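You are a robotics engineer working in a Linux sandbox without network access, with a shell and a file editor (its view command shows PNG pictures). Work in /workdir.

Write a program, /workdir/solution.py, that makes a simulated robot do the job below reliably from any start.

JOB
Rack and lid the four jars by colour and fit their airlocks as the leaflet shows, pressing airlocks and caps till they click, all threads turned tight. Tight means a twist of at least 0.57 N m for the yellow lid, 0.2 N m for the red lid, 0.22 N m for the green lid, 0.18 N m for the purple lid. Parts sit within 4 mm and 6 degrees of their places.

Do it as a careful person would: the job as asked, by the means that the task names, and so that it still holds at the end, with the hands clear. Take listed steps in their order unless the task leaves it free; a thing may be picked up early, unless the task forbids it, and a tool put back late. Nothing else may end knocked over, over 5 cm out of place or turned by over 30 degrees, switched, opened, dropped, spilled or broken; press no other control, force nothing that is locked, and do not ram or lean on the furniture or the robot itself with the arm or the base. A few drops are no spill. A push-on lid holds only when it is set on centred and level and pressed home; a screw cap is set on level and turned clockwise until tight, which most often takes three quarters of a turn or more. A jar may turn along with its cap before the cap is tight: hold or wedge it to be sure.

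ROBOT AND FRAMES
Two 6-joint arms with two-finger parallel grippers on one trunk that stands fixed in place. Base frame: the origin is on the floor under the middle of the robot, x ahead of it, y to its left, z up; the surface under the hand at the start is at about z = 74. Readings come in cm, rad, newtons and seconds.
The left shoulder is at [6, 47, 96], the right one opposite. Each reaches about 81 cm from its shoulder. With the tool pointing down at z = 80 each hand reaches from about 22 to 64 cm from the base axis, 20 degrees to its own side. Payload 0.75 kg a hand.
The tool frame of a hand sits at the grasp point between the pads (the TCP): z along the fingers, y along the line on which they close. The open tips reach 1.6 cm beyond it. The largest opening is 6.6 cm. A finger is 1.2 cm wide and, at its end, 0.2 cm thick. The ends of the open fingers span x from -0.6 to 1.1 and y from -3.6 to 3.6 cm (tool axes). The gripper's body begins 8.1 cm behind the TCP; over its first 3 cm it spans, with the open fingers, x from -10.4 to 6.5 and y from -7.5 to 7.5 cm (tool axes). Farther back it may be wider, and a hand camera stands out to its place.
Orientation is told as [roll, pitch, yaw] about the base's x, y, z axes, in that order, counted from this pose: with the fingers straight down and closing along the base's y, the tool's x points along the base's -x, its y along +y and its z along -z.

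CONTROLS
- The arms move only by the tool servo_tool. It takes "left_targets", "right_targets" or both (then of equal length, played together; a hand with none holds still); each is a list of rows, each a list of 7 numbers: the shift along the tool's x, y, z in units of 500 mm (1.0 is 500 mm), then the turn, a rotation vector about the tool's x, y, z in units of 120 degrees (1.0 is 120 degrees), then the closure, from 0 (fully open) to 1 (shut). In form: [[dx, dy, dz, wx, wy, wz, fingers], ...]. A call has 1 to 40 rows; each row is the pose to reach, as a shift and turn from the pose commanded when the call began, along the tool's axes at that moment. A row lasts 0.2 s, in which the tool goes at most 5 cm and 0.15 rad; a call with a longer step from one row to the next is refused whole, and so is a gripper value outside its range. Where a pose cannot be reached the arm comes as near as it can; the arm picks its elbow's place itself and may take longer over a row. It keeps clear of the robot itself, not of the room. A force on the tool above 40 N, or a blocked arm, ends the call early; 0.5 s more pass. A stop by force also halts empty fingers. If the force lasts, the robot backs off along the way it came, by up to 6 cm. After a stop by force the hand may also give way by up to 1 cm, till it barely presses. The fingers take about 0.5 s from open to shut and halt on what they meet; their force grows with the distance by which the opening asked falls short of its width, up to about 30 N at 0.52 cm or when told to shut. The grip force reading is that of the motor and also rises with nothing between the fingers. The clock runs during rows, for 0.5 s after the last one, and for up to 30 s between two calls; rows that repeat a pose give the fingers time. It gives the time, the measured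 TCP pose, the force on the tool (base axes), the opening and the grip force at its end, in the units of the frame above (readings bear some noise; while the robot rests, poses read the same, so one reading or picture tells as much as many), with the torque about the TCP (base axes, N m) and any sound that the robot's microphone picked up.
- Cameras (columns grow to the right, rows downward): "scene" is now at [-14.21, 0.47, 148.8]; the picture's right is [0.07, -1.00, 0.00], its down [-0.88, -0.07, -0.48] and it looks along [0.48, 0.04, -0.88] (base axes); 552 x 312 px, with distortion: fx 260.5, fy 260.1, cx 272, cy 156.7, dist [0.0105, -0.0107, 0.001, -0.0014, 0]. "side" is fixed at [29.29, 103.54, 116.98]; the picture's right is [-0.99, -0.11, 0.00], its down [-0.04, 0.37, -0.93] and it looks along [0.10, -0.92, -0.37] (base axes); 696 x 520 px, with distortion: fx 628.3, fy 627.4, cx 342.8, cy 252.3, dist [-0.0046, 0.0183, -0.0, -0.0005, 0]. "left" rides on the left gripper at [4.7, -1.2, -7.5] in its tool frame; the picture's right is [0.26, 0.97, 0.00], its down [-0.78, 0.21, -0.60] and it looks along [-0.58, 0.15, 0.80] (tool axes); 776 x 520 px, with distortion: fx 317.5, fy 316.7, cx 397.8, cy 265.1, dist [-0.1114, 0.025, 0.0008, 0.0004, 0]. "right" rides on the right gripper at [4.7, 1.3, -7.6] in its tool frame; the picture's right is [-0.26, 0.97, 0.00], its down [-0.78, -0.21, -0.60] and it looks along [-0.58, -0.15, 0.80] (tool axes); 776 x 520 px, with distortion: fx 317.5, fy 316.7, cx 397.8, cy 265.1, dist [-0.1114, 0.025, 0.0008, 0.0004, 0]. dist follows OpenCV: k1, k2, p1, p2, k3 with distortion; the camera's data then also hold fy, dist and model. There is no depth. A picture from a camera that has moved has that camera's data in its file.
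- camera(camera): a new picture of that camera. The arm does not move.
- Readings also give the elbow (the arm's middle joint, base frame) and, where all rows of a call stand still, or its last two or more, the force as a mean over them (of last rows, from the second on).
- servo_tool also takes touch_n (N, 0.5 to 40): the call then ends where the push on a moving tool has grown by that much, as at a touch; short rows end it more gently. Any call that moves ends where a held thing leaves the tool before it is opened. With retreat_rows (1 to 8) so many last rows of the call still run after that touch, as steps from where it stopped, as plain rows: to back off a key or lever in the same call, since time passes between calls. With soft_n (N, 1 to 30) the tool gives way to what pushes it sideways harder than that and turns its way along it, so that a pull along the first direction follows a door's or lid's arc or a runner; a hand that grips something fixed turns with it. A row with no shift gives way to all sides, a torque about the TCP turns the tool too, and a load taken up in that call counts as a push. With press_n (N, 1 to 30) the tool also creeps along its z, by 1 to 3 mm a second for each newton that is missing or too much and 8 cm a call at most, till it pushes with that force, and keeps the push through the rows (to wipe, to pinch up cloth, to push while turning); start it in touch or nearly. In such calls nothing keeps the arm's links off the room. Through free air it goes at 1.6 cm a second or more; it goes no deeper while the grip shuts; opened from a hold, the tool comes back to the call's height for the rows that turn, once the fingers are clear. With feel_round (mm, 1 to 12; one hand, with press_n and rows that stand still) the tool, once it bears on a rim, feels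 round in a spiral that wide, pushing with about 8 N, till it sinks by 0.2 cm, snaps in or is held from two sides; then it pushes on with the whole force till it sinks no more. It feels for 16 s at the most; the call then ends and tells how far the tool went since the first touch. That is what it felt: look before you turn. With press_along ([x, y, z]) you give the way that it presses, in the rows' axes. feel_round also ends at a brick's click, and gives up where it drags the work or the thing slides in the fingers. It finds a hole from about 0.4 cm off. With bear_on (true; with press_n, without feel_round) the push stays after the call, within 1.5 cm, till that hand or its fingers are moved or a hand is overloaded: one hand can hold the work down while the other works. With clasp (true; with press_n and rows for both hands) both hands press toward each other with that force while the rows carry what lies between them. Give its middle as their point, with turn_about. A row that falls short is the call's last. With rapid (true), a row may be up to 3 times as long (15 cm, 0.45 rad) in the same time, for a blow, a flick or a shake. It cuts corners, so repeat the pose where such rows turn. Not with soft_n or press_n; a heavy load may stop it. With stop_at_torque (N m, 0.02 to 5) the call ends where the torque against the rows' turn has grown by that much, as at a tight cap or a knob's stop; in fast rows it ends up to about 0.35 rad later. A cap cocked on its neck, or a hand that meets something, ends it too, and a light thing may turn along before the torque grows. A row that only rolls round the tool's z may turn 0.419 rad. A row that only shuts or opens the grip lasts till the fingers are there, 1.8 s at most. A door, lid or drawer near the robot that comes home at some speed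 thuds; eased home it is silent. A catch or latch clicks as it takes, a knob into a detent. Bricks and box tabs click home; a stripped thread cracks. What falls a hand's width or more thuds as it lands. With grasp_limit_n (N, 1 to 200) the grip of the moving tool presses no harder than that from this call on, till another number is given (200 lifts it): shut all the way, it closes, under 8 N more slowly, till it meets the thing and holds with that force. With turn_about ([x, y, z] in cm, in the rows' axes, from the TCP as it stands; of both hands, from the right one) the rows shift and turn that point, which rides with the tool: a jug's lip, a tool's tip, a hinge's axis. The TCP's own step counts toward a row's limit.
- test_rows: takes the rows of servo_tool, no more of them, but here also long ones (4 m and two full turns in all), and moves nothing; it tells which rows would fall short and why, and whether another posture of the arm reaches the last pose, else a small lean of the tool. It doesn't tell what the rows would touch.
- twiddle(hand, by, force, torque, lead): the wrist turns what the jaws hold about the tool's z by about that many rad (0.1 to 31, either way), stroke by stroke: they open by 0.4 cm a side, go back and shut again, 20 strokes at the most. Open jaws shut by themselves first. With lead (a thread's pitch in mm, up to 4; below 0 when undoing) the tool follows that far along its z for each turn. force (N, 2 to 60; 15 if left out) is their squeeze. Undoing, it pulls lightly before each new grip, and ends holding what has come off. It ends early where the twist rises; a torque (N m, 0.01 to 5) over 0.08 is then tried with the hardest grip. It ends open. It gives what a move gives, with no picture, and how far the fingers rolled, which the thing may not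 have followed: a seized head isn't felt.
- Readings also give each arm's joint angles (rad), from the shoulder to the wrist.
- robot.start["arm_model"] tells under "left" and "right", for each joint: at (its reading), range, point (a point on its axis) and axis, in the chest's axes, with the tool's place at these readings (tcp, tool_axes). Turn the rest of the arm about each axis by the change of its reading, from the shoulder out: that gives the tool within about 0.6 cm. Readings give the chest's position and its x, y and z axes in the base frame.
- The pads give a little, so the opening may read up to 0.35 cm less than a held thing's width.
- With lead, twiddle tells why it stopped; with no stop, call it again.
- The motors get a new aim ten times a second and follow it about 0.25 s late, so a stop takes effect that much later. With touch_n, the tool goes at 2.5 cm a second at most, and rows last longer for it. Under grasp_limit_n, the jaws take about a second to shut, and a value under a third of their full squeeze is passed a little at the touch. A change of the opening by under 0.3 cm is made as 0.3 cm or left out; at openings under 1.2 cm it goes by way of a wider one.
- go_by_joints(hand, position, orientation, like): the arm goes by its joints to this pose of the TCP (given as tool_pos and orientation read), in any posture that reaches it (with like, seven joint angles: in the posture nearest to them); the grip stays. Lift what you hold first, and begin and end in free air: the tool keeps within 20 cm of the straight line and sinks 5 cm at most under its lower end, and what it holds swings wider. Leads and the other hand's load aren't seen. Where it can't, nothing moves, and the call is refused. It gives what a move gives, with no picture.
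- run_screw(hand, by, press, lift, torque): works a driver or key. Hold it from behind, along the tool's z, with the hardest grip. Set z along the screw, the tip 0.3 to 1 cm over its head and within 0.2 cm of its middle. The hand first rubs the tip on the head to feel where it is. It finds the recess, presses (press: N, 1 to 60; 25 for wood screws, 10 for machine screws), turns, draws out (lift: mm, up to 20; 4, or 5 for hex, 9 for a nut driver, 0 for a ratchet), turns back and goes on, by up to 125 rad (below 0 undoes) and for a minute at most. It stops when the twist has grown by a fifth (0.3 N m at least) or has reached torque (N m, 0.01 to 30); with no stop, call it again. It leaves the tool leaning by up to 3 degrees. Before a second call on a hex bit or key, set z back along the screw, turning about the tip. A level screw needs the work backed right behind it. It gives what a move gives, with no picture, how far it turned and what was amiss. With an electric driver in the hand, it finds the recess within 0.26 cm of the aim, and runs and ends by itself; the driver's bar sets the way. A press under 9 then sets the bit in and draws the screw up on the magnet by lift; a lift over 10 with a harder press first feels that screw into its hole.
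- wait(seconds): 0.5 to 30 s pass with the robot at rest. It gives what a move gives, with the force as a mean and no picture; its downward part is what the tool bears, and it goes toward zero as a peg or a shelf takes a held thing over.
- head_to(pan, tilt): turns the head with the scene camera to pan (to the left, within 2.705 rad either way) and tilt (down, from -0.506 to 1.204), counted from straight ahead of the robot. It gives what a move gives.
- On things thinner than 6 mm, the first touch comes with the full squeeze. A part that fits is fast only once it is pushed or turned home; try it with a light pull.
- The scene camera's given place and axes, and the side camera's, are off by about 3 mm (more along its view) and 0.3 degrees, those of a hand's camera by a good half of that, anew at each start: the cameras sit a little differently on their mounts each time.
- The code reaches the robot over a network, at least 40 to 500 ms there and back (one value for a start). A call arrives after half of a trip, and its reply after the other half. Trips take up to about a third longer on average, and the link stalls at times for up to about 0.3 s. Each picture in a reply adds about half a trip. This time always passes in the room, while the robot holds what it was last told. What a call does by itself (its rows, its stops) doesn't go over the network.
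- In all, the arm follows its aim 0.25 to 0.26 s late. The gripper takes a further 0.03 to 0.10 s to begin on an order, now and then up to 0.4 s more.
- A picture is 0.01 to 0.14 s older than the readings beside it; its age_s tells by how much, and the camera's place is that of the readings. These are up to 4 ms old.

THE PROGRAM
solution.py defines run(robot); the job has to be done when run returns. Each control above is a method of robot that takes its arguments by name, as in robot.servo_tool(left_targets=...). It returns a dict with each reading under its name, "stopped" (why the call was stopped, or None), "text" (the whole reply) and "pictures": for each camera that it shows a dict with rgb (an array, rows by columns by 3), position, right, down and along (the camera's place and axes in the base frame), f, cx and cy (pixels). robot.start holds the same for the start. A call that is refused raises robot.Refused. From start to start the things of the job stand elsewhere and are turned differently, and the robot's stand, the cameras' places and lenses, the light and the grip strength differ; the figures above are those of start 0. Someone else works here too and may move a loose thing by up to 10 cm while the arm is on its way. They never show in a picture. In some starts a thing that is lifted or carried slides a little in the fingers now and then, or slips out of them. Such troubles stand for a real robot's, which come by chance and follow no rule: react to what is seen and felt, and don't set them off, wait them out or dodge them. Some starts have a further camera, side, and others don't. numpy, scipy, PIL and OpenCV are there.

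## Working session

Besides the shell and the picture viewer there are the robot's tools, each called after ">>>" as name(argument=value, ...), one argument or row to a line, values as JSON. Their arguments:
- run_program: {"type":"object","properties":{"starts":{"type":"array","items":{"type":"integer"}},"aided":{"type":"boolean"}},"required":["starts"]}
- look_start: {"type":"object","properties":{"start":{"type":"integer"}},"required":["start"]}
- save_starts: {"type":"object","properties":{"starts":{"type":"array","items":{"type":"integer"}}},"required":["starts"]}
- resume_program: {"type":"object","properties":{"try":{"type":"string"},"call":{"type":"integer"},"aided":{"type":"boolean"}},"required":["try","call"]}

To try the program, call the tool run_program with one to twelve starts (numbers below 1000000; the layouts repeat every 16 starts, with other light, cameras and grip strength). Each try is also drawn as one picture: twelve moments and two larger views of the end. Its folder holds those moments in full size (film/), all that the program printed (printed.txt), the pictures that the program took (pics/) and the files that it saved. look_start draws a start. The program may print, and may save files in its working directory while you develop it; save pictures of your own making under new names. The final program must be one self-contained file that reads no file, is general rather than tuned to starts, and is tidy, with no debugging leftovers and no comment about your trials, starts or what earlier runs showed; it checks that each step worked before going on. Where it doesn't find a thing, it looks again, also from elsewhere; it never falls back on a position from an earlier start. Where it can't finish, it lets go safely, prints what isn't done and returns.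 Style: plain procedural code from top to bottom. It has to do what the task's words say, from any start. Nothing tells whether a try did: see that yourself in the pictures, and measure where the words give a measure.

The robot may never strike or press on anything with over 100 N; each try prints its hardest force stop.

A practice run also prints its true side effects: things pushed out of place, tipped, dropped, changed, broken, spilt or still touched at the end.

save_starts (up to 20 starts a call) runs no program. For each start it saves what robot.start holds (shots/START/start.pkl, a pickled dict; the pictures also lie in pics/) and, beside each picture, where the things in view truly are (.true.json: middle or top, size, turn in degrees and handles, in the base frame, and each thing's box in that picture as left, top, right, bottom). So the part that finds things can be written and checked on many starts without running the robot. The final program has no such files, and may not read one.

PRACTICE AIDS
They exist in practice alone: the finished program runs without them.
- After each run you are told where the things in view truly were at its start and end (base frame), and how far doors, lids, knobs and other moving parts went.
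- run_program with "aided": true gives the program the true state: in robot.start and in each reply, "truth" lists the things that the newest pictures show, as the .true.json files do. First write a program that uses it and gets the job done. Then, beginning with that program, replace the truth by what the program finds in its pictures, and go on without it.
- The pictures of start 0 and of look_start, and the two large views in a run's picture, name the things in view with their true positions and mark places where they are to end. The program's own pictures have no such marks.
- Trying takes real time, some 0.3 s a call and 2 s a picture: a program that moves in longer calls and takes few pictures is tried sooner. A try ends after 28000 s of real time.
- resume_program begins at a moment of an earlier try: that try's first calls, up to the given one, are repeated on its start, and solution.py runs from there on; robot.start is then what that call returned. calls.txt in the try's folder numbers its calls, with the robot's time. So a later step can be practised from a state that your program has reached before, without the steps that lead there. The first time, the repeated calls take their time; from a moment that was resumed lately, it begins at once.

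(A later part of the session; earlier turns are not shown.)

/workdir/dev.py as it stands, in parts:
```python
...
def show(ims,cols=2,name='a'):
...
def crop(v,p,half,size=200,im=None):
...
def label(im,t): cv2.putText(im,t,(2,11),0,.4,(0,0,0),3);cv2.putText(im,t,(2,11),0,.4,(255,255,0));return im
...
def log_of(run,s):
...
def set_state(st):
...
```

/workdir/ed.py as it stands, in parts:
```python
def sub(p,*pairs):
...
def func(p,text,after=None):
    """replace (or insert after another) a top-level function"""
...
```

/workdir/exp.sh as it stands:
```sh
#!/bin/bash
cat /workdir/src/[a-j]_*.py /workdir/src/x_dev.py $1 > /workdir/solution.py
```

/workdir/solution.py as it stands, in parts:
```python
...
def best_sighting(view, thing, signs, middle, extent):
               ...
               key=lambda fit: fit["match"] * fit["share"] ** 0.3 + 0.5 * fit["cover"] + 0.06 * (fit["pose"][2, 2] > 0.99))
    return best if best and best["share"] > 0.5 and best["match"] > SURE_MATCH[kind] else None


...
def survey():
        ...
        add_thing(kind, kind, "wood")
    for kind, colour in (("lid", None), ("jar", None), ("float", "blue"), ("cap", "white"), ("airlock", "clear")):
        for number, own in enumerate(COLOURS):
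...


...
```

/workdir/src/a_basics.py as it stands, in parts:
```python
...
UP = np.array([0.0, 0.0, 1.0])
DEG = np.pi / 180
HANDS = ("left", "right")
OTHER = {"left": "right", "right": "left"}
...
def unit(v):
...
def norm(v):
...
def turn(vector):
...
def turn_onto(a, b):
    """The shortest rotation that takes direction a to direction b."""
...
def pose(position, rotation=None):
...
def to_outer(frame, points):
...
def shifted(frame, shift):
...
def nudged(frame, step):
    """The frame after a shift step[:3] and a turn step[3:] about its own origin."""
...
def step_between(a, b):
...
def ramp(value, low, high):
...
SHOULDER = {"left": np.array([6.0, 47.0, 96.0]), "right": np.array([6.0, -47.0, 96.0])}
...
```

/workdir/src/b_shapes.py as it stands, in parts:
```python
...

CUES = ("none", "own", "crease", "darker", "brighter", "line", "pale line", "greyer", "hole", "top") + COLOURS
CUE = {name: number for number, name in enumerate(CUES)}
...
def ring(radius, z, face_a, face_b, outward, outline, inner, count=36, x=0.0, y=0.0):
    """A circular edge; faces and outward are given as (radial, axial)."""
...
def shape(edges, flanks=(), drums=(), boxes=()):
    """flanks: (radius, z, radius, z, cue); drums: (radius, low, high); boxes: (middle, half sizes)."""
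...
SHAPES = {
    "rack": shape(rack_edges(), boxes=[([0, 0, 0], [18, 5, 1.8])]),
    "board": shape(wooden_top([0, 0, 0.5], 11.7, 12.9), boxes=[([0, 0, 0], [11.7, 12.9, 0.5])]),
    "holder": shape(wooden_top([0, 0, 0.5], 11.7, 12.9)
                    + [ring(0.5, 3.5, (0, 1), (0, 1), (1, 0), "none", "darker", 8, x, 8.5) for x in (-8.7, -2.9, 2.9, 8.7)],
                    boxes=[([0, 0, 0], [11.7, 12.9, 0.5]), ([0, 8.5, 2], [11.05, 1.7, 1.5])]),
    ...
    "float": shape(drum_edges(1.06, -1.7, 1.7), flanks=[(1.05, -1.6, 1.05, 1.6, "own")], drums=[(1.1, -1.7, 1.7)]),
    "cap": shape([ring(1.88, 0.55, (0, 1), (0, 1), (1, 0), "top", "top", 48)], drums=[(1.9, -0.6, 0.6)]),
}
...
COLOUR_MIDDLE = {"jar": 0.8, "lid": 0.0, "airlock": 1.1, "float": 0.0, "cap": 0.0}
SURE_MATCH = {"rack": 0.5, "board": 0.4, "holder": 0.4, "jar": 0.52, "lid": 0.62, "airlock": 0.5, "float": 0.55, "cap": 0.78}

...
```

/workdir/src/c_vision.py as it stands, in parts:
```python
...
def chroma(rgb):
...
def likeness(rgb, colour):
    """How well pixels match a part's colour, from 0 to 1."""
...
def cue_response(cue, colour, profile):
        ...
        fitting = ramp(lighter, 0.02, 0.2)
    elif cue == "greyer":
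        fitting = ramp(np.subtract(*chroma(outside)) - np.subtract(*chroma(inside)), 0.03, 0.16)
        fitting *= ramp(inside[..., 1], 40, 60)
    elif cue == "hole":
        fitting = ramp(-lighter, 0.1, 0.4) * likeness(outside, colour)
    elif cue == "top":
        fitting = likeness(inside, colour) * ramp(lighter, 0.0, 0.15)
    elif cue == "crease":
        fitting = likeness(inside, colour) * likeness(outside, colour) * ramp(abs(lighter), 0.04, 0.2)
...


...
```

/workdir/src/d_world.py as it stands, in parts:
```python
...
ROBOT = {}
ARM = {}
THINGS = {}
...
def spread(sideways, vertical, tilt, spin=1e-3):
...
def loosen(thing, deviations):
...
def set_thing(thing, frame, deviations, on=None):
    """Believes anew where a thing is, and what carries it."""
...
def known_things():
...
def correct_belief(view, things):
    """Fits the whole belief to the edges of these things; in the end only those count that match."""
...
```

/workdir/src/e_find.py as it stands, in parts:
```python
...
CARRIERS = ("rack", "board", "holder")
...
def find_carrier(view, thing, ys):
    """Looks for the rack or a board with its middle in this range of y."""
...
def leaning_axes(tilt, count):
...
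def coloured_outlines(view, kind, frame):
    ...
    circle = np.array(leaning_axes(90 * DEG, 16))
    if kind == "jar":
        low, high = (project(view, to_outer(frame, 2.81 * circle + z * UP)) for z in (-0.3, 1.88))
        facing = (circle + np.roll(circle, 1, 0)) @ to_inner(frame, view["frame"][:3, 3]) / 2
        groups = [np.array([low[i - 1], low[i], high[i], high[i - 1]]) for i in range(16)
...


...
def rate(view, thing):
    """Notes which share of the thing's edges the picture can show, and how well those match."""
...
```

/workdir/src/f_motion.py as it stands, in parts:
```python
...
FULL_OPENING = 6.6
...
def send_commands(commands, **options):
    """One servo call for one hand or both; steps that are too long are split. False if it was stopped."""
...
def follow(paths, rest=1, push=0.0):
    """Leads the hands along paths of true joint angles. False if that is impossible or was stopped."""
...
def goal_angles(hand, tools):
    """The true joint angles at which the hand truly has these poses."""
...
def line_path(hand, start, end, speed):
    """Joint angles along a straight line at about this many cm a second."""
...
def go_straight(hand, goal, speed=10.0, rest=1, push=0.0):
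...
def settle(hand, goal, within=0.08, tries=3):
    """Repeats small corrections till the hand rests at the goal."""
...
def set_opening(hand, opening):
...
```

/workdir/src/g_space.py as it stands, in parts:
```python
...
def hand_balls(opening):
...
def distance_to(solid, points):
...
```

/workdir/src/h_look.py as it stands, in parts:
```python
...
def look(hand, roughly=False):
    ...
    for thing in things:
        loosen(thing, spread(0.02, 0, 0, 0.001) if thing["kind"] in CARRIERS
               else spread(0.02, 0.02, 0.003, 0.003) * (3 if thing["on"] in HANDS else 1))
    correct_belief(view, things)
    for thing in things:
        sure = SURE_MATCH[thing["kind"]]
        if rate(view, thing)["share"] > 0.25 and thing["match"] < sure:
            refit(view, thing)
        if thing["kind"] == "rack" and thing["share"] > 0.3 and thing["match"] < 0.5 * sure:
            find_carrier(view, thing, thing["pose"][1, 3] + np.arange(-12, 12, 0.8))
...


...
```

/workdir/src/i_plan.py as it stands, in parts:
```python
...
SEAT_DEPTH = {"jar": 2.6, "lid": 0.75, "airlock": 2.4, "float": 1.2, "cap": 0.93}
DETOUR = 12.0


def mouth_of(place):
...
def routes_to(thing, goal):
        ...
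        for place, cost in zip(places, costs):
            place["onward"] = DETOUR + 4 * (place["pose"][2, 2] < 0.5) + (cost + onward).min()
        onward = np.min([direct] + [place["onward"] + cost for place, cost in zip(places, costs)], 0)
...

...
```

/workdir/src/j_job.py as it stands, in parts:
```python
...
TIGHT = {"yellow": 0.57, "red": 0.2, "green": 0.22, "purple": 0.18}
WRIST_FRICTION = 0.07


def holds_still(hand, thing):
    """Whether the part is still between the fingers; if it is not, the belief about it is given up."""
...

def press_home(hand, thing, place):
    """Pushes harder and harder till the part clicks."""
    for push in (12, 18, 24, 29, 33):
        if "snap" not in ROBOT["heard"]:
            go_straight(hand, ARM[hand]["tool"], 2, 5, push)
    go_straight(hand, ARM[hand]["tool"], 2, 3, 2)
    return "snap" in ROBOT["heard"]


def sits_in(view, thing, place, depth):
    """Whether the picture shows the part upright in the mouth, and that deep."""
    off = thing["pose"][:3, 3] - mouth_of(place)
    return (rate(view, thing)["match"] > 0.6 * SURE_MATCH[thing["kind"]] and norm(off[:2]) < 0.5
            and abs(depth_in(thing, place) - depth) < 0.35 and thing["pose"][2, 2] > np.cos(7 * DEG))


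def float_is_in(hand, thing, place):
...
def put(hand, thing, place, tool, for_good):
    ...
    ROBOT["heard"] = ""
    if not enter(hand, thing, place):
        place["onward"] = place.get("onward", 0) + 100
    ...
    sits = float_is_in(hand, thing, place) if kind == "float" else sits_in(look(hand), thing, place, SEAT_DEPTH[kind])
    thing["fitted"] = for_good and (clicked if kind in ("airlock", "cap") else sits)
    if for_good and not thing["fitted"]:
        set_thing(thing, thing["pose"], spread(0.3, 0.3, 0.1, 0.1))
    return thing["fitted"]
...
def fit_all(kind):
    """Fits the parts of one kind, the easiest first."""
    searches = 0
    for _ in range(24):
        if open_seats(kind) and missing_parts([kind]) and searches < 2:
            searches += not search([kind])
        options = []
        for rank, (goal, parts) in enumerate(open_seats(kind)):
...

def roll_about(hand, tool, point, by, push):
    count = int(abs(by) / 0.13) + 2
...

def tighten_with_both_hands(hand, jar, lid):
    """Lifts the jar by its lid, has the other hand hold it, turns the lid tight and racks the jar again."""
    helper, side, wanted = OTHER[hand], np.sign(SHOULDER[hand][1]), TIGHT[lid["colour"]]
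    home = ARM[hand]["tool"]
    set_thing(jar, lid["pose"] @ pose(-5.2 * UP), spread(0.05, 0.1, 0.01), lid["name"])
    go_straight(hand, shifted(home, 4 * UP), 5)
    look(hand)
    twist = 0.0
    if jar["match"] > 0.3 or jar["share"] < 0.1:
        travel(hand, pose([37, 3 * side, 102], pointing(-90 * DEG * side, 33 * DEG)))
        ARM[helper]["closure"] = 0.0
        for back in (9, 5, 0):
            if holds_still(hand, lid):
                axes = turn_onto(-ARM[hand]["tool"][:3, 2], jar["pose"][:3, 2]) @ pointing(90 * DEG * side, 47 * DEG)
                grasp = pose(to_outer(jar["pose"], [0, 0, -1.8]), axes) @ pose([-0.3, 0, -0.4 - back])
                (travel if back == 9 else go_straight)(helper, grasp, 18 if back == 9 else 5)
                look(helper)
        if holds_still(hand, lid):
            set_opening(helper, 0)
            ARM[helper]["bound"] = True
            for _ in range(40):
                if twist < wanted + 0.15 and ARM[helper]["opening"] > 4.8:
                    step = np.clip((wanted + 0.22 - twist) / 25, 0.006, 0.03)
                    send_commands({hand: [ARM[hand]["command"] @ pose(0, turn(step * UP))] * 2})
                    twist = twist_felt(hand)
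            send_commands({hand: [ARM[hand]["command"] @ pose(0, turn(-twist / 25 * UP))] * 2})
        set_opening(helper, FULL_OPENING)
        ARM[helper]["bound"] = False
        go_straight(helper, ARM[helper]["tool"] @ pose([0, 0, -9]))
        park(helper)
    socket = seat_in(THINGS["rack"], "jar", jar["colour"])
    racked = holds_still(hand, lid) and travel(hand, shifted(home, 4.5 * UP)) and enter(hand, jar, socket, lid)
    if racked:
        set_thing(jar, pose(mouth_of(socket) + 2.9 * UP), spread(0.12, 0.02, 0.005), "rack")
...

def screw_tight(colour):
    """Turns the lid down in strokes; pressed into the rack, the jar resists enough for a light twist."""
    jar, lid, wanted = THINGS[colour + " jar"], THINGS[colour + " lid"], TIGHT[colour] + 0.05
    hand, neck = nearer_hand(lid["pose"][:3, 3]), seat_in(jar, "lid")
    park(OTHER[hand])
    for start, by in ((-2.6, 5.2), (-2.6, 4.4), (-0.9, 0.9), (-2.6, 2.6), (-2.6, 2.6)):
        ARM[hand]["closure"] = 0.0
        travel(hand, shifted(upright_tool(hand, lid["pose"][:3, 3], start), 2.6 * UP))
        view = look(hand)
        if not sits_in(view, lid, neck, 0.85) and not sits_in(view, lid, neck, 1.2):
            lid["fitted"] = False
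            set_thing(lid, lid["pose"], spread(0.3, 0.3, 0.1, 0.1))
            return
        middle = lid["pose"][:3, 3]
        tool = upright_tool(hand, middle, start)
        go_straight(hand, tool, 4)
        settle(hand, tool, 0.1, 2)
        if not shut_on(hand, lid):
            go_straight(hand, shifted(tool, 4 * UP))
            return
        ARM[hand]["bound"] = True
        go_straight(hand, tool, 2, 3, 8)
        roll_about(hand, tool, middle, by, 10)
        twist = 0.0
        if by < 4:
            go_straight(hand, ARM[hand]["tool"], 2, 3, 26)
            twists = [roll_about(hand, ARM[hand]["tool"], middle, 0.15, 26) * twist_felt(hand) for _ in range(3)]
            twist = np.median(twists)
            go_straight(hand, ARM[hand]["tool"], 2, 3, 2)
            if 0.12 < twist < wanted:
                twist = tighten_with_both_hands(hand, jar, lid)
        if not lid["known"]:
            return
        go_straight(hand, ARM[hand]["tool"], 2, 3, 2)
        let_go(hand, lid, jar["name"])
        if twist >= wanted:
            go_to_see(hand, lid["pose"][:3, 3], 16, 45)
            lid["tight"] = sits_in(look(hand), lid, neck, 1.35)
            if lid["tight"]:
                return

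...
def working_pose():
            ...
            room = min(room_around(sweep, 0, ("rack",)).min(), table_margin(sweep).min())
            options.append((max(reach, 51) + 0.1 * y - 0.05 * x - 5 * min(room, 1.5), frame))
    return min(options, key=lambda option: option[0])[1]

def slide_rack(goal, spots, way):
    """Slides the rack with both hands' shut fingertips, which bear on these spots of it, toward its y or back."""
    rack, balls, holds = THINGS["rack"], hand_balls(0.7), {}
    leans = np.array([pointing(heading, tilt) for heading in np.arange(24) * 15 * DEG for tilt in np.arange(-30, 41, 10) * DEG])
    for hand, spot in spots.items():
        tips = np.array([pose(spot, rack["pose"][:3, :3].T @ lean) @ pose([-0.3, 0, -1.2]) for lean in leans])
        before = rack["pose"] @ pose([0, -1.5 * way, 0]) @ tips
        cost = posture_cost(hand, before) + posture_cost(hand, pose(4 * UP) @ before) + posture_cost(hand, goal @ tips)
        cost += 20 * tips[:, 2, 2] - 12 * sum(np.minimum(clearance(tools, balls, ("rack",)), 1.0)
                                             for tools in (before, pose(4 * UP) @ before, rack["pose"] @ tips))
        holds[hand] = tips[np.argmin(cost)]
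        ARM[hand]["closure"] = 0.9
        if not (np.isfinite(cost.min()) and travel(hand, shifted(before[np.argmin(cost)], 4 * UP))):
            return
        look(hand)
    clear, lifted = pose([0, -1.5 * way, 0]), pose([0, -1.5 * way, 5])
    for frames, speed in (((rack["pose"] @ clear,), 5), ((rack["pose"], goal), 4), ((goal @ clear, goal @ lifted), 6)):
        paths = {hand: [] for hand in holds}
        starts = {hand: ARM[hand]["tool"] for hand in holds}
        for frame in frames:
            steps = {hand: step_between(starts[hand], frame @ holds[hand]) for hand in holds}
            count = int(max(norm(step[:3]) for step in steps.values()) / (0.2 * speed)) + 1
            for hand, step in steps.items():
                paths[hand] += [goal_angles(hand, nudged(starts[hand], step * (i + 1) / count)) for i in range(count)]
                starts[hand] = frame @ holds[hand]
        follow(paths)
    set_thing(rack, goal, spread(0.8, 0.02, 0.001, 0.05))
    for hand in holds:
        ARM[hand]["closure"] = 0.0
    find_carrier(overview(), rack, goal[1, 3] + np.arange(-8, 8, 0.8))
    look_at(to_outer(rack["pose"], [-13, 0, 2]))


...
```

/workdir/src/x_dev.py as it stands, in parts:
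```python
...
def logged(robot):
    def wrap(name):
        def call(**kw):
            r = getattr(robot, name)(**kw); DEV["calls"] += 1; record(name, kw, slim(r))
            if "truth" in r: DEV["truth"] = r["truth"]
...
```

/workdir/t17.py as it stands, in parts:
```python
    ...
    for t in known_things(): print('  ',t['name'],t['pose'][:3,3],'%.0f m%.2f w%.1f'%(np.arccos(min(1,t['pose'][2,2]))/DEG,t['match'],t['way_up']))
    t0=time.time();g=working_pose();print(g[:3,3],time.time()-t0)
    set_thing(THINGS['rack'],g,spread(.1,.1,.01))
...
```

View /workdir/v/a.png

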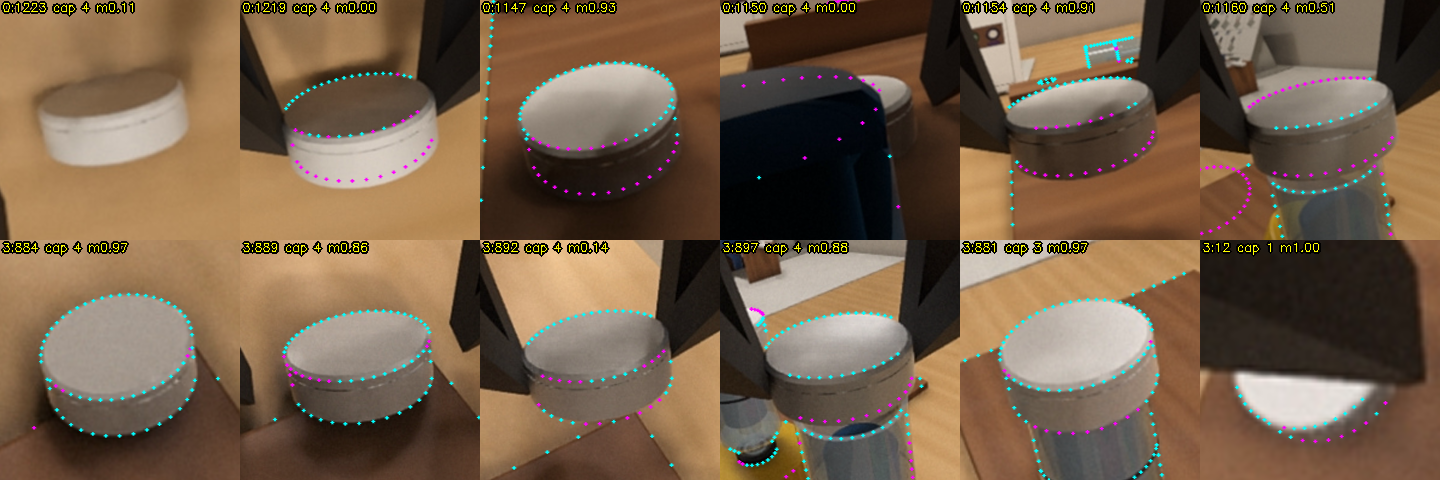

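```bash
cd /workdir && python3 - <<'E'
from ed import *
sub('b','"hole", "top")','"hole", "pale", "any")',
 '''shape([ring(1.88, 0.55, (0, 1), (0, 1), (1, 0), "top", "top", 48)], drums=[(1.9, -0.6, 0.6)]),''',
 '''shape([ring(1.88, 0.56, (0, 1), (1, 0), (1, -1), "pale", "any", 54),
                  ring(1.85, -0.6, (0, -1), (1, 0), (1, 1), "any", "any")], drums=[(1.9, -0.6, 0.6)]),''','"cap": 0.78','"cap": 0.7')
sub('c','''    elif cue == "greyer":
        fitting = ramp(np.subtract(*chroma(outside)) - np.subtract(*chroma(inside)), 0.03, 0.16)
        fitting *= ramp(inside[..., 1], 40, 60)
''','''    elif cue in ("greyer", "pale"):
        fitting = ramp(np.subtract(*chroma(outside)) - np.subtract(*chroma(inside)), 0.03, 0.16)
        fitting = np.maximum(fitting * ramp(inside[..., 1], 40, 60), (cue == "pale") * likeness(inside, "white"))
''','''    elif cue == "top":
        fitting = likeness(inside, colour) * ramp(lighter, 0.0, 0.15)
''','''    elif cue == "any":
        fitting = 1.0
''')
sub('h','''        loosen(thing, spread(0.02, 0, 0, 0.001) if thing["kind"] in CARRIERS
               else spread(0.02, 0.02, 0.003, 0.003) * (3 if thing["on"] in HANDS else 1))
    correct_belief(view, things)
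    for thing in things:
        sure = SURE_MATCH[thing["kind"]]
        if rate(view, thing)["share"] > 0.25 and thing["match"] < sure:
            refit(view, thing)
''','''        if thing["kind"] in CARRIERS:
            loosen(thing, spread(0.02, 0, 0, 0.001))
        elif not thing["fitted"] or thing["on"] in HANDS:
            loosen(thing, spread(0.02, 0.02, 0.003, 0.003) * (2.5 if thing["on"] in HANDS else 1))
    correct_belief(view, things)
    for thing in things:
        rate(view, thing)
    for thing in things:
        sure = SURE_MATCH[thing["kind"]]
        if (thing["fitted"] and thing["on"] not in HANDS) or vouched_for(thing, things):
            continue
        if thing["share"] > 0.25 and thing["match"] < sure:
            refit(view, thing)
''')
func('h','''
def vouched_for(thing, things):
    """Whether something that is fitted on this thing is seen in its place."""
    return any(other["on"] == thing["name"] and other["fitted"]
               and ((other["share"] > 0.3 and other["match"] > 0.6) or vouched_for(other, things)) for other in things)
''',after='lose')
sub('i','DETOUR + 4 * (place["pose"][2, 2] < 0.5)','DETOUR + ON_ITS_SIDE[thing["kind"]] * (place["pose"][2, 2] < 0.5)',
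 'DETOUR = 12.0\n','DETOUR = 12.0\nON_ITS_SIDE = {"jar": 4, "lid": 25, "airlock": 4, "float": 4, "cap": 25}\n')
sub('j','WRIST_FRICTION = 0.07\n','WRIST_FRICTION = 0.07\nENTRY_DEPTHS = {"jar": (2.6, 1.8), "lid": (0.9, 0.52), "airlock": (1.9, 1.4), "float": (1.2, 0.7), "cap": (0.75, 0.4)}\nSCREWED_DEPTH = 1.25\n')
func('j','''
def tool_at_depth(thing, place, depth, aside=0, axis=UP):
    """The tool's pose that puts the held part's foot so deep in the mouth."""
    return tool_for(thing, mouth_of(place) + aside - depth * UP + SHAPES[thing["kind"]]["half"] * axis, axis)


def jar_under(name):
    """The racked jar that is, or carries, the thing of this name."""
    thing = THINGS.get(name)
    return thing and (thing if thing["on"] == "rack" else jar_under(thing["on"]))


def expect_upright(name):
    """A racked jar sways at a touch, and stands straight again once it is left alone."""
    jar = jar_under(name)
    if jar:
        middle = seat_in(THINGS["rack"], "jar", jar["colour"])["pose"][:3, 3]
        set_thing(jar, pose(middle + np.clip(jar["pose"][:3, 3] - middle, -0.08, 0.08) * [1, 1, 0]),
                  spread(0.1, 0.02, 0.003), "rack")


def fix_in(thing, place, depth):
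    """Believes from now on that the part is fast in its seat."""
    local = pose(place["mouth"] + (SHAPES[thing["kind"]]["half"] - depth) * UP)
    set_thing(thing, THINGS[place["on"]]["pose"] @ local, spread(0.03, 0.04, 0.006), place["on"])
    thing["fitted"] = True
    expect_upright(thing["name"])


def hooking_poses(thing, place, side):
    """A skirt dips on one side, comes up against the neck there, and is levelled over it."""
    axis = unit(UP + side * 0.45 / (SHAPES[thing["kind"]]["radius"] - 0.3))
    stops = ((-0.85, 0.3, axis), (-0.08, 0.3, axis), (-0.08, -0.3, axis), (0.35, -0.25, UP),
             (ENTRY_DEPTHS[thing["kind"]][0], 0, UP))
    return [tool_at_depth(thing, place, depth, out * side, up) for depth, out, up in stops]


def hook_on(hand, thing, place, attempt):
    """Sets a lid or cap over its neck."""
    near = unit(ARM[hand]["tool"][:3, 0] * [1, 1, 0])
    sides = [near, -near, np.cross(UP, near), np.cross(near, UP)]
    dipped = np.array([hooking_poses(thing, place, side)[1] for side in sides])
    cost = grasp_costs(hand, dipped, ARM[hand]["opening"], (thing["name"], place["on"])) + [0, 0.5, 1, 1]
    side = sides[np.argsort(cost)[attempt % max(1, (cost < cost.min() + 5).sum())]]
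    go_straight(hand, hooking_poses(thing, place, side)[0], 4)
    look(hand)
    poses = hooking_poses(thing, place, side)
    if holds_still(hand, thing) and go_straight(hand, poses[1], 2, 2) and go_straight(hand, poses[2], 1.5, 2):
        follow({hand: np.r_[line_path(hand, poses[2], poses[3], 1.5), line_path(hand, poses[3], poses[4], 1.5)]}, 2)


def lower_in(hand, thing, place, attempt):
    """Lowers a part straight into a hole; later attempts aim a little to its sides."""
    aside = 0.13 * leaning_axes(90 * DEG, 5)[2 * attempt % 5] * (attempt > 1)
    aim = ENTRY_DEPTHS[thing["kind"]][0]
    go_straight(hand, tool_at_depth(thing, place, -0.6), 4)
    look(hand)
    settle(hand, tool_at_depth(thing, place, -0.3, aside), 0.07)
    for depth in (0.7, aim):
        go_straight(hand, tool_at_depth(thing, place, depth, aside), 2.5, 2)
        if depth_in(thing, place) < 0.3:
            break
''')
func('j','''
def enter(hand, thing, place, gripped):
    """Brings the part into the mouth. If it comes to rest on the rim, lifts it and aims anew."""
    for attempt in range(7):
        if not (holds_still(hand, gripped) and go_straight(hand, tool_at_depth(thing, place, -1.4), 5)):
            return False
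        look(hand)
        clear_height = ARM[hand]["tool"][2, 3]
        if holds_still(hand, gripped):
            (hook_on if thing["kind"] in ("lid", "cap") else lower_in)(hand, thing, place, attempt)
        if not holds_still(hand, gripped):
            return False
        loosen(gripped, spread(0.1, 0.1, 0.05, 0.05))
        if jar_under(place["on"]):
            loosen(jar_under(place["on"]), spread(0.1, 0.02, 0.02))
        look(hand)
        if depth_in(thing, place) > ENTRY_DEPTHS[thing["kind"]][1] and is_over(thing, place, 0.4, 8):
            return holds_still(hand, gripped)
        go_straight(hand, shifted(ARM[hand]["tool"], (clear_height - ARM[hand]["tool"][2, 3]) * UP), 4)
        expect_upright(place["on"])
    return False


def is_over(thing, place, within, degrees):
    return norm((thing["pose"][:3, 3] - mouth_of(place))[:2]) < within and thing["pose"][2, 2] > np.cos(degrees * DEG)
''')
func('j','''
def press_home(hand, thing, place):
    """Pushes harder and harder till the part clicks."""
    home = tool_at_depth(thing, place, SEAT_DEPTH[thing["kind"]])
    for push in (12, 17, 22, 27, 32):
        above = ARM[hand]["tool"][2, 3] - home[2, 3]
        if "snap" not in ROBOT["heard"] and above > -0.5:
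            go_straight(hand, shifted(home, max(above, 0) * UP), 2, 5, push)
    ease_off(hand)
    return "snap" in ROBOT["heard"]


def ease_off(hand):
    if ARM[hand]["push"]:
        go_straight(hand, ARM[hand]["tool"], 2, 3, 2)
''')
func('j','''
def sits_in(view, thing, place, depth, within=0.35):
    """Whether the picture shows the part upright in the mouth, and that deep."""
    return (rate(view, thing)["match"] > 0.6 * SURE_MATCH[thing["kind"]] and is_over(thing, place, 0.45, 6)
            and abs(depth_in(thing, place) - depth) < within)
''')
sub('j','if not enter(hand, thing, place):','if not enter(hand, thing, place, thing):',
'''    if kind == "jar":
        set_thing(thing, pose(mouth_of(place) + 2.9 * UP), spread(0.12, 0.02, 0.005), "rack")
    sits =''','''    expect_upright(thing["name"])
    sits =''',
'''    thing["fitted"] = for_good and (clicked if kind in ("airlock", "cap") else sits)
    if for_good and not thing["fitted"]:
''','''    if for_good and (clicked if kind in ("airlock", "cap") else sits):
        fix_in(thing, place, FLOAT_DEPTH if kind == "float" else SEAT_DEPTH[kind])
    elif for_good and thing["known"]:
''','SCREWED_DEPTH = 1.25\n','SCREWED_DEPTH = 1.25\nFLOAT_DEPTH = 4.75\n')
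func('j','''
def tighten_with_both_hands(hand, jar, lid):
    """Lifts the jar by its lid, has the other hand hold it, turns the lid tight and racks the jar again."""
    helper, side, home = OTHER[hand], np.sign(SHOULDER[hand][1]), ARM[hand]["tool"]
    set_thing(jar, lid["pose"] @ pose(-5.2 * UP), spread(0.03, 0.05, 0.005), lid["name"])
    go_straight(hand, shifted(home, 4 * UP), 5)
    ARM[helper]["closure"] = 0.0
    ready = travel(hand, pose([37, 3 * side, 102], pointing(-90 * DEG * side, 33 * DEG)))
    for back in (9, 5, 0):
        ready = ready and holds_still(hand, lid)
        if ready:
            axes = turn_onto(-ARM[hand]["tool"][:3, 2], jar["pose"][:3, 2]) @ pointing(90 * DEG * side, 47 * DEG)
            grasp = pose(to_outer(jar["pose"], [0, 0, -1.8]), axes) @ pose([-0.3, 0, -0.4 - back])
            ready = travel(helper, grasp) if back == 9 else go_straight(helper, grasp, 5)
            ready = ready and (not back or rate(look(helper), jar)["match"] > 0.4)
    tight = False
    if ready and holds_still(hand, lid):
        set_opening(helper, 0)
        ARM[helper]["bound"] = True
        tight = ARM[helper]["opening"] > 4.8 and twist_tight(hand, TIGHT[lid["colour"]])
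        set_opening(helper, FULL_OPENING)
        ARM[helper]["bound"] = False
        go_straight(helper, ARM[helper]["tool"] @ pose([0, 0, -8]))
        loosen(lid, spread(0.1, 0.1, 0.04, 0.04))
        look(helper)
    park(helper)
    socket = seat_in(THINGS["rack"], "jar", jar["colour"])
    for _ in range(2):
        if holds_still(hand, lid) and travel(hand, shifted(home, 4.5 * UP)) and look(hand) and enter(hand, jar, socket, lid):
            fix_in(jar, socket, SEAT_DEPTH["jar"])
            return tight
    return False
''')
func('j','''
def twist_tight(hand, wanted):
    """Rolls the wrist on in small steps till the twist stays safely above the wanted one."""
    twists = [0.0] * 3
    while min(twists[-3:]) < wanted + 0.08 and len(twists) < 40:
        step = np.clip((wanted + 0.2 - twists[-1]) / 30, 0, 0.025) + 0.04 * (len(twists) > 8 and max(twists[-3:]) < 0.1)
        send_commands({hand: [ARM[hand]["command"] @ pose(0, turn(step * UP))] * 2})
        twists.append(twist_felt(hand))
    send_commands({hand: [ARM[hand]["command"] @ pose(0, turn(-twists[-1] / 25 * UP))] * 2})
    return min(twists[-3:]) >= wanted + 0.08
''',after='roll_about')
func('j','''
def screw_tight(colour):
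    """Runs the lid down its thread in strokes, then tightens it."""
    jar, lid = THINGS[colour + " jar"], THINGS[colour + " lid"]
    hand, neck = nearer_hand(lid["pose"][:3, 3]), seat_in(jar, "lid")
    park(OTHER[hand])
    for by in (5.2, 3.3, 3.3, 3.3):
        ARM[hand]["closure"] = 0.0
        if not travel(hand, shifted(upright_tool(hand, lid["pose"][:3, 3], -2.6), 2.6 * UP)):
            return
        loosen(lid, spread(0.05, 0.2, 0.02))
        if not sits_in(look(hand), lid, neck, 1.0, 0.55):
            lid["fitted"] = False
            set_thing(lid, lid["pose"], spread(0.3, 0.3, 0.1, 0.1))
            return
        middle = lid["pose"][:3, 3]
        tool = upright_tool(hand, middle, -2.6)
        go_straight(hand, tool, 4)
        settle(hand, tool, 0.12, 2)
        if not shut_on(hand, lid):
            go_straight(hand, shifted(tool, 4 * UP))
            return
        ARM[hand]["bound"] = True
        go_straight(hand, tool, 2, 3, 8)
        roll_about(hand, tool, middle, by, 10)
        ease_off(hand)
        tight = by < 5 and tighten_with_both_hands(hand, jar, lid)
        if not lid["known"]:
            return
        if jar["on"] != "rack":
            set_thing(jar, jar["pose"], spread(0.3, 0.3, 0.1))
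        let_go(hand, lid, jar["name"])
        fix_in(lid, neck, SCREWED_DEPTH if tight else 1.1)
        if tight:
            go_to_see(hand, lid["pose"][:3, 3], 16, 45)
            loosen(lid, spread(0.05, 0.2, 0.02))
            lid["tight"] = sits_in(look(hand), lid, neck, SCREWED_DEPTH, 0.22)
            if lid["tight"]:
                fix_in(lid, neck, SCREWED_DEPTH)
                return
''')
sub('j','''        cost += 20 * tips[:, 2, 2] - 12 * sum(np.minimum(clearance(tools, balls, ("rack",)), 1.0)
                                             for tools in (before, pose(4 * UP) @ before, rack["pose"] @ tips))
        holds[hand] = tips[np.argmin(cost)]
        ARM[hand]["closure"] = 0.9
        if not (np.isfinite(cost.min()) and travel(hand, shifted(before[np.argmin(cost)], 4 * UP))):
            return
''','''        cost += 20 * tips[:, 2, 2] - 12 * sum(np.minimum(clearance(tools, balls, ("rack",)), 1.0)
                                             for tools in (before, pose(4 * UP) @ before, rack["pose"] @ tips))
        set_opening(hand, 0.65)
        for choice in np.argsort(cost)[:8]:
            if np.isfinite(cost[choice]) and travel(hand, shifted(before[choice], 4 * UP)):
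                holds[hand] = tips[choice]
                break
        else:
            return
''')
sub('x','''            r = getattr(robot, name)(**kw);''','''            assert ROBOT["reading"]["t"] < DEV.get("limit", 2000), "too long"
            r = getattr(robot, name)(**kw);''')
E
cat > t21.py <<'E'
exec(open("dev.py").read())
r=[r for r in log_of(13,3) if r[1]=='checkpoint' and r[2]=='slide_rack'][1];set_state(r[3])
goal=pose([47.1,3.14,75.8],turn(-87*DEG*UP));way=1
rack, balls, holds = THINGS["rack"], hand_balls(0.7), {}
H=[(h,t) for h in np.arange(24) * 15 for t in np.arange(-30, 41, 10)]
leans = np.array([pointing(h*DEG,t*DEG) for h,t in H])
for hand,sg in (('left',-1),('right',1)):
  for x in (9,13.5,16,17):
    spot=[sg*x,-5.5,.8]
    tips = np.array([pose(spot, rack["pose"][:3, :3].T @ lean) @ pose([-0.3, 0, -1.2]) for lean in leans])
    before = rack["pose"] @ pose([0, -1.5 * way, 0]) @ tips
    pc = posture_cost(hand, before) + posture_cost(hand, pose(4 * UP) @ before) + posture_cost(hand, goal @ tips)
    cl=np.array([clearance(tools, balls, ("rack",)) for tools in (before, pose(4 * UP) @ before, rack["pose"] @ tips,pose(9 * UP) @ before)])
    cost=pc+20*tips[:,2,2]-12*np.minimum(cl,1).sum(0)
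    print(hand,x,[(tuple(map(int,H[i])),round(float(pc[i]),1),cl[:,i].round(1).tolist()) for i in np.argsort(cost)[:3]])
E
python3 t21.py
```

```text
left 9 [((180, -10), 0.6, [0.6, 1.5, -0.4, 2.2]), ((195, -10), 0.5, [-0.2, 1.5, -0.4, 2.3]), ((180, -20), 0.5, [-0.4, 1.3, -0.2, 2.5])]
left 13.5 [((180, -20), 1.5, [-0.4, 1.3, -0.2, 2.5]), ((180, -10), 1.1, [0.1, 0.9, -1.1, 1.6]), ((195, -20), 0.3, [-1.1, 1.1, -0.2, 2.5])]
left 16 [((180, -20), 2.3, [-0.4, 1.3, -0.2, 2.5]), ((105, -10), 3.6, [-0.2, 1.0, -0.3, 2.0]), ((75, -30), 1.8, [-0.6, 1.3, 0.0, 1.5])]
left 17 [((240, 40), 1.0, [0.5, 1.4, 0.7, 1.4]), ((255, 30), 2.3, [-0.3, 1.7, 0.2, 2.1]), ((180, -10), 1.6, [0.4, 1.2, -0.8, 1.8])]
right 9 [((180, -10), 0.7, [0.6, 0.2, -0.1, 2.1]), ((180, -20), 0.5, [-0.4, 1.3, -0.2, 2.5]), ((195, -10), 0.9, [-0.2, 0.7, -0.2, 2.1])]
right 13.5 [((180, -20), 0.6, [-0.4, 0.9, -0.2, 2.5]), ((195, -20), 2.6, [-1.1, 0.8, -0.2, 2.5]), ((165, -20), 0.4, [-1.1, 0.5, -0.2, 2.5])]
right 16 [((120, 40), 0.9, [-0.2, 1.2, 0.2, 2.2]), ((180, -20), 1.1, [-0.3, 1.2, -0.2, 2.5]), ((105, 30), 2.5, [-0.2, 1.3, -0.1, 2.3])]
right 17 [((120, 40), 0.9, [0.7, 2.1, 1.2, 2.5]), ((285, -20), 2.4, [0.3, 1.1, 0.2, 2.4]), ((270, -10), 2.3, [0.4, 0.9, 0.2, 2.1])]
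```

```bash
cd /workdir && sed -i 's/np.arange(24) \* 15 for t in np.arange(-30, 41, 10)/np.arange(36) * 10 for t in np.arange(-30, 56, 5)/; s/(9,13.5,16,17)/(9,16,16.6)/; s/-1.5 \* way/-1.0 * way/; s/\[:3\]\])/[:2]])/; s/20\*tips/12*tips/' t21.py; python3 t21.py
```

```text
left 9 [((180, -15), 0.6, [0.6, 1.7, 0.3, 2.5]), ((190, -15), 0.5, [0.0, 1.8, 0.5, 2.5])]
left 16 [((240, 50), 1.2, [0.9, 1.9, 1.2, 1.6]), ((240, 55), 1.2, [0.9, 2.1, 0.9, 2.3])]
left 16.6 [((240, 50), 1.2, [1.0, 2.4, 1.8, 2.2]), ((240, 45), 1.1, [0.9, 1.8, 1.1, 1.6])]
right 9 [((180, -15), 0.6, [0.6, 0.4, 0.4, 2.5]), ((190, -15), 0.7, [0.1, 0.6, 0.6, 2.5])]
right 16 [((120, 50), 1.1, [1.1, 2.1, 1.2, 2.5]), ((120, 55), 1.1, [0.9, 2.3, 0.9, 2.5])]
right 16.6 [((120, 45), 1.0, [1.1, 2.4, 1.4, 2.5]), ((120, 50), 1.1, [1.1, 2.5, 1.8, 2.5])]
```

```bash
cd /workdir && python3 - <<'E'
from ed import *
func('j','''
def fingertip_holds(hand, goal, spot, way):
    """The tool's poses, in the rack's frame, with the shut fingertips at this spot; the roomiest first."""
    rack, balls = THINGS["rack"]["pose"], hand_balls(0.7)
    tips = np.array([pose(spot, rack[:3, :3].T @ pointing(heading * DEG, tilt * DEG)) @ pose([-0.3, 0, -1.2])
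                     for heading in range(0, 360, 10) for tilt in range(-30, 56, 5)])
    for _ in range(6 * (way > 0)):
        tips[:, 1, 3] += (distance_to(SHAPES["rack"], placed_balls(tips, balls)) - balls[:, 3]).min(1) - 0.15
    before = rack @ pose([0, -way, 0]) @ tips
    cost = 12 * tips[:, 2, 2] + sum(posture_cost(hand, tools) for tools in (before, pose(4 * UP) @ before, goal @ tips))
    cost -= 12 * sum(np.minimum(clearance(tools, balls, ("rack",)), 1) for tools in (before, pose(4 * UP) @ before, rack @ tips))
    return [tips[choice] for choice in np.argsort(cost)[:8] if np.isfinite(cost[choice])]
''',after='working_pose')
func('j','''
def slide_rack(goal, spots, way):
    """Slides the rack with both hands' shut fingertips, which bear on these spots of it, toward its y or back."""
    rack, holds = THINGS["rack"], {}
    clear, lifted = pose([0, -way, 0]), pose([0, -way, 4])
    for hand, spot in spots.items():
        set_opening(hand, 0.65)
        for holds[hand] in fingertip_holds(hand, goal, spot, way):
            if travel(hand, rack["pose"] @ lifted @ holds[hand]):
                break
        else:
            return
        look(hand)
    for frames, speed in (((rack["pose"] @ clear,), 5), ((rack["pose"], goal), 3), ((goal @ clear, goal @ lifted), 6)):
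        paths = {hand: [] for hand in holds}
        starts = {hand: ARM[hand]["tool"] for hand in holds}
        for frame in frames:
            steps = {hand: step_between(starts[hand], frame @ holds[hand]) for hand in holds}
            count = int(max(norm(step[:3]) for step in steps.values()) / (0.2 * speed)) + 1
            for hand, step in steps.items():
                paths[hand] += [goal_angles(hand, nudged(starts[hand], step * (i + 1) / count)) for i in range(count)]
                starts[hand] = frame @ holds[hand]
        follow(paths)
    set_thing(rack, goal, spread(0.8, 0.02, 0.001, 0.05))
    for hand in holds:
        look(hand)
    for hand in holds:
        park(hand)
        set_opening(hand, FULL_OPENING)
    find_carrier(overview(), rack, goal[1, 3] + np.arange(-8, 8, 0.8))
    look_at(to_outer(rack["pose"], [-9, 0, 4]))
''')
sub('j','''        for holds[hand] in fingertip_holds(hand, goal, spot, way):
            if travel(hand, rack["pose"] @ lifted @ holds[hand]):
                break
        else:
            return
''','''        holds[hand] = next((hold for hold in fingertip_holds(hand, goal, spot, way)
                            if travel(hand, rack["pose"] @ lifted @ hold)), None)
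        if holds[hand] is None:
            return
''','max(reach, 51) + 0.1 * y - 0.05 * x','max(reach, 51) + 0.1 * y - 0.05 * x - 0.7 * min(x, 32)',
'''    searches = 0
    for _ in range(24):
        if open_seats(kind) and missing_parts([kind]) and searches < 2:
            searches += not search([kind])
''','''    for _ in range(24):
        if open_seats(kind) and missing_parts([kind]) and FRUITLESS.count(kind) < 2 and not search([kind]):
            FRUITLESS.append(kind)
''','FLOAT_DEPTH = 4.75\n','FLOAT_DEPTH = 4.75\nFRUITLESS = []\n')
E
cat > t21.py <<'E'
exec(open("dev.py").read())
for k,sp,way in ((1,[16,-5.5,.8],1),(0,[13.5,-1.75,1],-1)):
  r=[r for r in log_of(13,3) if r[1]=='checkpoint' and r[2]=='slide_rack'][k];set_state(r[3])
  goal=pose([47.1,3.14,75.8],turn(-87*DEG*UP)) if k else working_pose()
  for h,sg in (('left',-1),('right',1)):
    t0=time.time()
    for t in fingertip_holds(h,goal,np.array(sp)*[sg,1,1],way)[:2]: print(h,t[:3,3],t[:3,2],clearance(np.array([THINGS['rack']['pose']@pose([0,-way*g,0])@t for g in (0,1)]),hand_balls(.7),('rack',)),time.time()-t0)
E
python3 t21.py; sed -n '/for t in known_things(): print/q;p' t17.py | sed "s/^        print(s,v.*/        pass/" > t23.py; cat >> t23.py <<'E'
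    print(s,len(known_things()),[(t['pose'][:3,3].round(1).tolist(),int(np.arccos(min(1,t['pose'][2,2]))/DEG)) for t in known_things() if t['kind']=='cap'],[t['name'] for t in missing_parts(COLOUR_MIDDLE)])
E
python3 t23.py 1 3 5 6 8 9 11 12 14 15
```

```text
left [-16.    -6.44   1.88] [-0.    0.26 -0.97] [-0.07  0.23] 0.1537916660308838
left [-16.77  -6.81   1.76] [ 0.42 -0.08 -0.91] [0.02 0.02] 0.15493011474609375
right [16.23 -6.91  2.01] [-0.42 -0.07 -0.91] [0.22 0.13] 0.1643359661102295
right [16.6  -6.2   1.88] [-0.26 -0.   -0.97] [0.1  0.33] 0.16534996032714844
left [-13.3   -1.53   2.2 ] [-0.  0. -1.] [2.31 2.31] 0.07888579368591309
left [-13.26  -1.57   2.2 ] [-0.  0. -1.] [2.31 2.31] 0.07958269119262695
right [13.49 -1.66  2.23] [-0.02  0.17 -0.98] [2.22 2.22] 0.08202743530273438
right [13.47 -1.67  2.23] [-0.05  0.17 -0.98] [2.22 2.22] 0.08280014991760254
1 21 [([40.0, -20.6, 75.6], 0), ([39.5, -33.9, 75.6], 1), ([31.4, -41.9, 75.0], 15), ([58.0, -34.6, 75.9], 76)] ['purple lid', 'green jar']
3 20 [([38.7, -22.0, 75.6], 0), ([38.8, -33.6, 75.6], 0), ([30.5, -25.2, 75.3], 24), ([33.5, -42.8, 75.5], 29)] ['yellow lid', 'purple lid', 'green jar']
5 22 [([39.1, -7.4, 75.6], 0), ([39.2, -18.9, 75.6], 2), ([32.6, -13.2, 75.6], 0)] ['cap 3']
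6 22 [([39.5, -27.5, 75.6], 0), ([32.2, -29.9, 75.6], 0), ([46.6, -35.1, 75.6], 0), ([60.5, -41.2, 75.4], 4)] ['yellow lid']
8 22 [([41.0, -12.2, 75.6], 0), ([39.3, -23.7, 75.6], 0), ([68.4, -34.0, 76.0], 22), ([56.6, -22.6, 77.4], 95)] ['green jar']
9 21 [([33.8, -17.1, 75.6], 0), ([51.2, -35.1, 77.4], 81), ([33.9, -28.7, 75.6], 3)] ['green jar', 'cap 3']
11 21 [([33.9, -16.7, 75.6], 0), ([29.4, -22.5, 75.6], 1), ([33.9, -28.3, 75.6], 1), ([31.6, -37.4, 75.5], 30)] ['green jar', 'airlock 3']
12 22 [([38.9, -22.3, 75.6], 0), ([32.9, -26.4, 75.6], 0), ([39.0, -33.8, 75.6], 0), ([36.4, -43.2, 75.3], 27)] ['float 3']
14 20 [([39.8, -27.6, 75.7], 1), ([37.9, -33.2, 75.6], 0), ([39.8, -39.1, 75.6], 0)] ['yellow lid', 'purple lid', 'cap 3']
15 23 [([41.6, -14.8, 75.6], 0), ([45.4, -28.5, 76.4], 125), ([35.0, -22.4, 75.6], 0), ([39.5, -28.2, 75.6], 0)] []
```

```bash
cd /workdir && cat > t24.py <<'E'
import dev
from t15 import *
ims=[];_a=dev.accept_sighting
def acc(v,t,f):
    if t['kind']=='cap': ims.append(label(crop(v,f['pose'][:3,3],3.5,110,v['rgb'].astype(np.uint8))[::-1,::-1].copy(),'%d m%d c%d t%d'%(s,100*f['match'],100*f['cover'],np.arccos(f['pose'][2,2])/DEG)))
    _a(v,t,f)
dev.accept_sighting=acc
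exec(open('t23.py').read().replace('    print(s,len','    (s,len'))
show(ims,12)
E
python3 t24.py 1 3 5 6 8 9 11 12 14 15
```

```text
(no output)
```

View /workdir/v/a.png

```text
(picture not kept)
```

```bash
cd /workdir && python3 - <<'E'
from ed import *
sub('b','"cap": 0.7}\n','"cap": 0.7}\nFIRST_MATCH = dict(SURE_MATCH, cap=0.88)\n')
sub('e','best["match"] > SURE_MATCH[kind] else None','best["match"] > FIRST_MATCH[kind] else None')
sub('h','("cap", "white"), ("airlock", "clear"))','("airlock", "clear"), ("cap", "white"))')
E
python3 t23.py 1 3 5 6 8 9 11 12 14 15; ./exp.sh; python3 -m pyflakes solution.py 2>&1 | head -5
```

```text
1 21 [([40.1, -20.6, 75.6], 0), ([39.6, -33.9, 75.6], 0), ([31.4, -41.9, 75.0], 15), ([31.5, -28.8, 75.4], 24)] ['purple lid', 'green jar']
3 20 [([38.8, -33.6, 75.6], 0), ([38.8, -22.0, 75.6], 0), ([30.5, -25.2, 75.3], 24), ([33.5, -42.8, 75.5], 29)] ['yellow lid', 'purple lid', 'green jar']
5 22 [([39.2, -7.3, 75.6], 0), ([39.2, -18.9, 75.6], 2), ([32.6, -13.1, 75.6], 0)] ['cap 3']
6 22 [([39.5, -27.5, 75.6], 0), ([32.2, -29.9, 75.6], 0), ([46.5, -35.1, 75.6], 0), ([34.9, -47.7, 75.6], 0)] ['yellow lid']
8 20 [([41.1, -12.2, 75.6], 0), ([39.3, -23.7, 75.6], 0)] ['green jar', 'cap 2', 'cap 3']
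9 20 [([33.8, -17.1, 75.6], 0), ([33.8, -28.6, 75.6], 3)] ['green jar', 'cap 2', 'cap 3']
11 21 [([33.9, -16.7, 75.6], 0), ([29.4, -22.5, 75.6], 1), ([33.9, -28.3, 75.6], 1), ([31.6, -37.4, 75.5], 30)] ['green jar', 'airlock 3']
12 22 [([38.9, -22.3, 75.6], 0), ([39.0, -33.8, 75.6], 0), ([36.3, -43.2, 75.3], 27), ([33.0, -26.6, 75.9], 0)] ['float 3']
14 20 [([39.8, -27.6, 75.7], 1), ([37.9, -33.2, 75.6], 0), ([39.8, -39.1, 75.6], 0)] ['yellow lid', 'purple lid', 'cap 3']
15 23 [([41.6, -14.8, 75.6], 0), ([35.0, -22.4, 75.6], 0), ([39.5, -28.2, 75.6], 0), ([34.9, -33.8, 75.8], 0)] []
python3.13: No module named pyflakes
```

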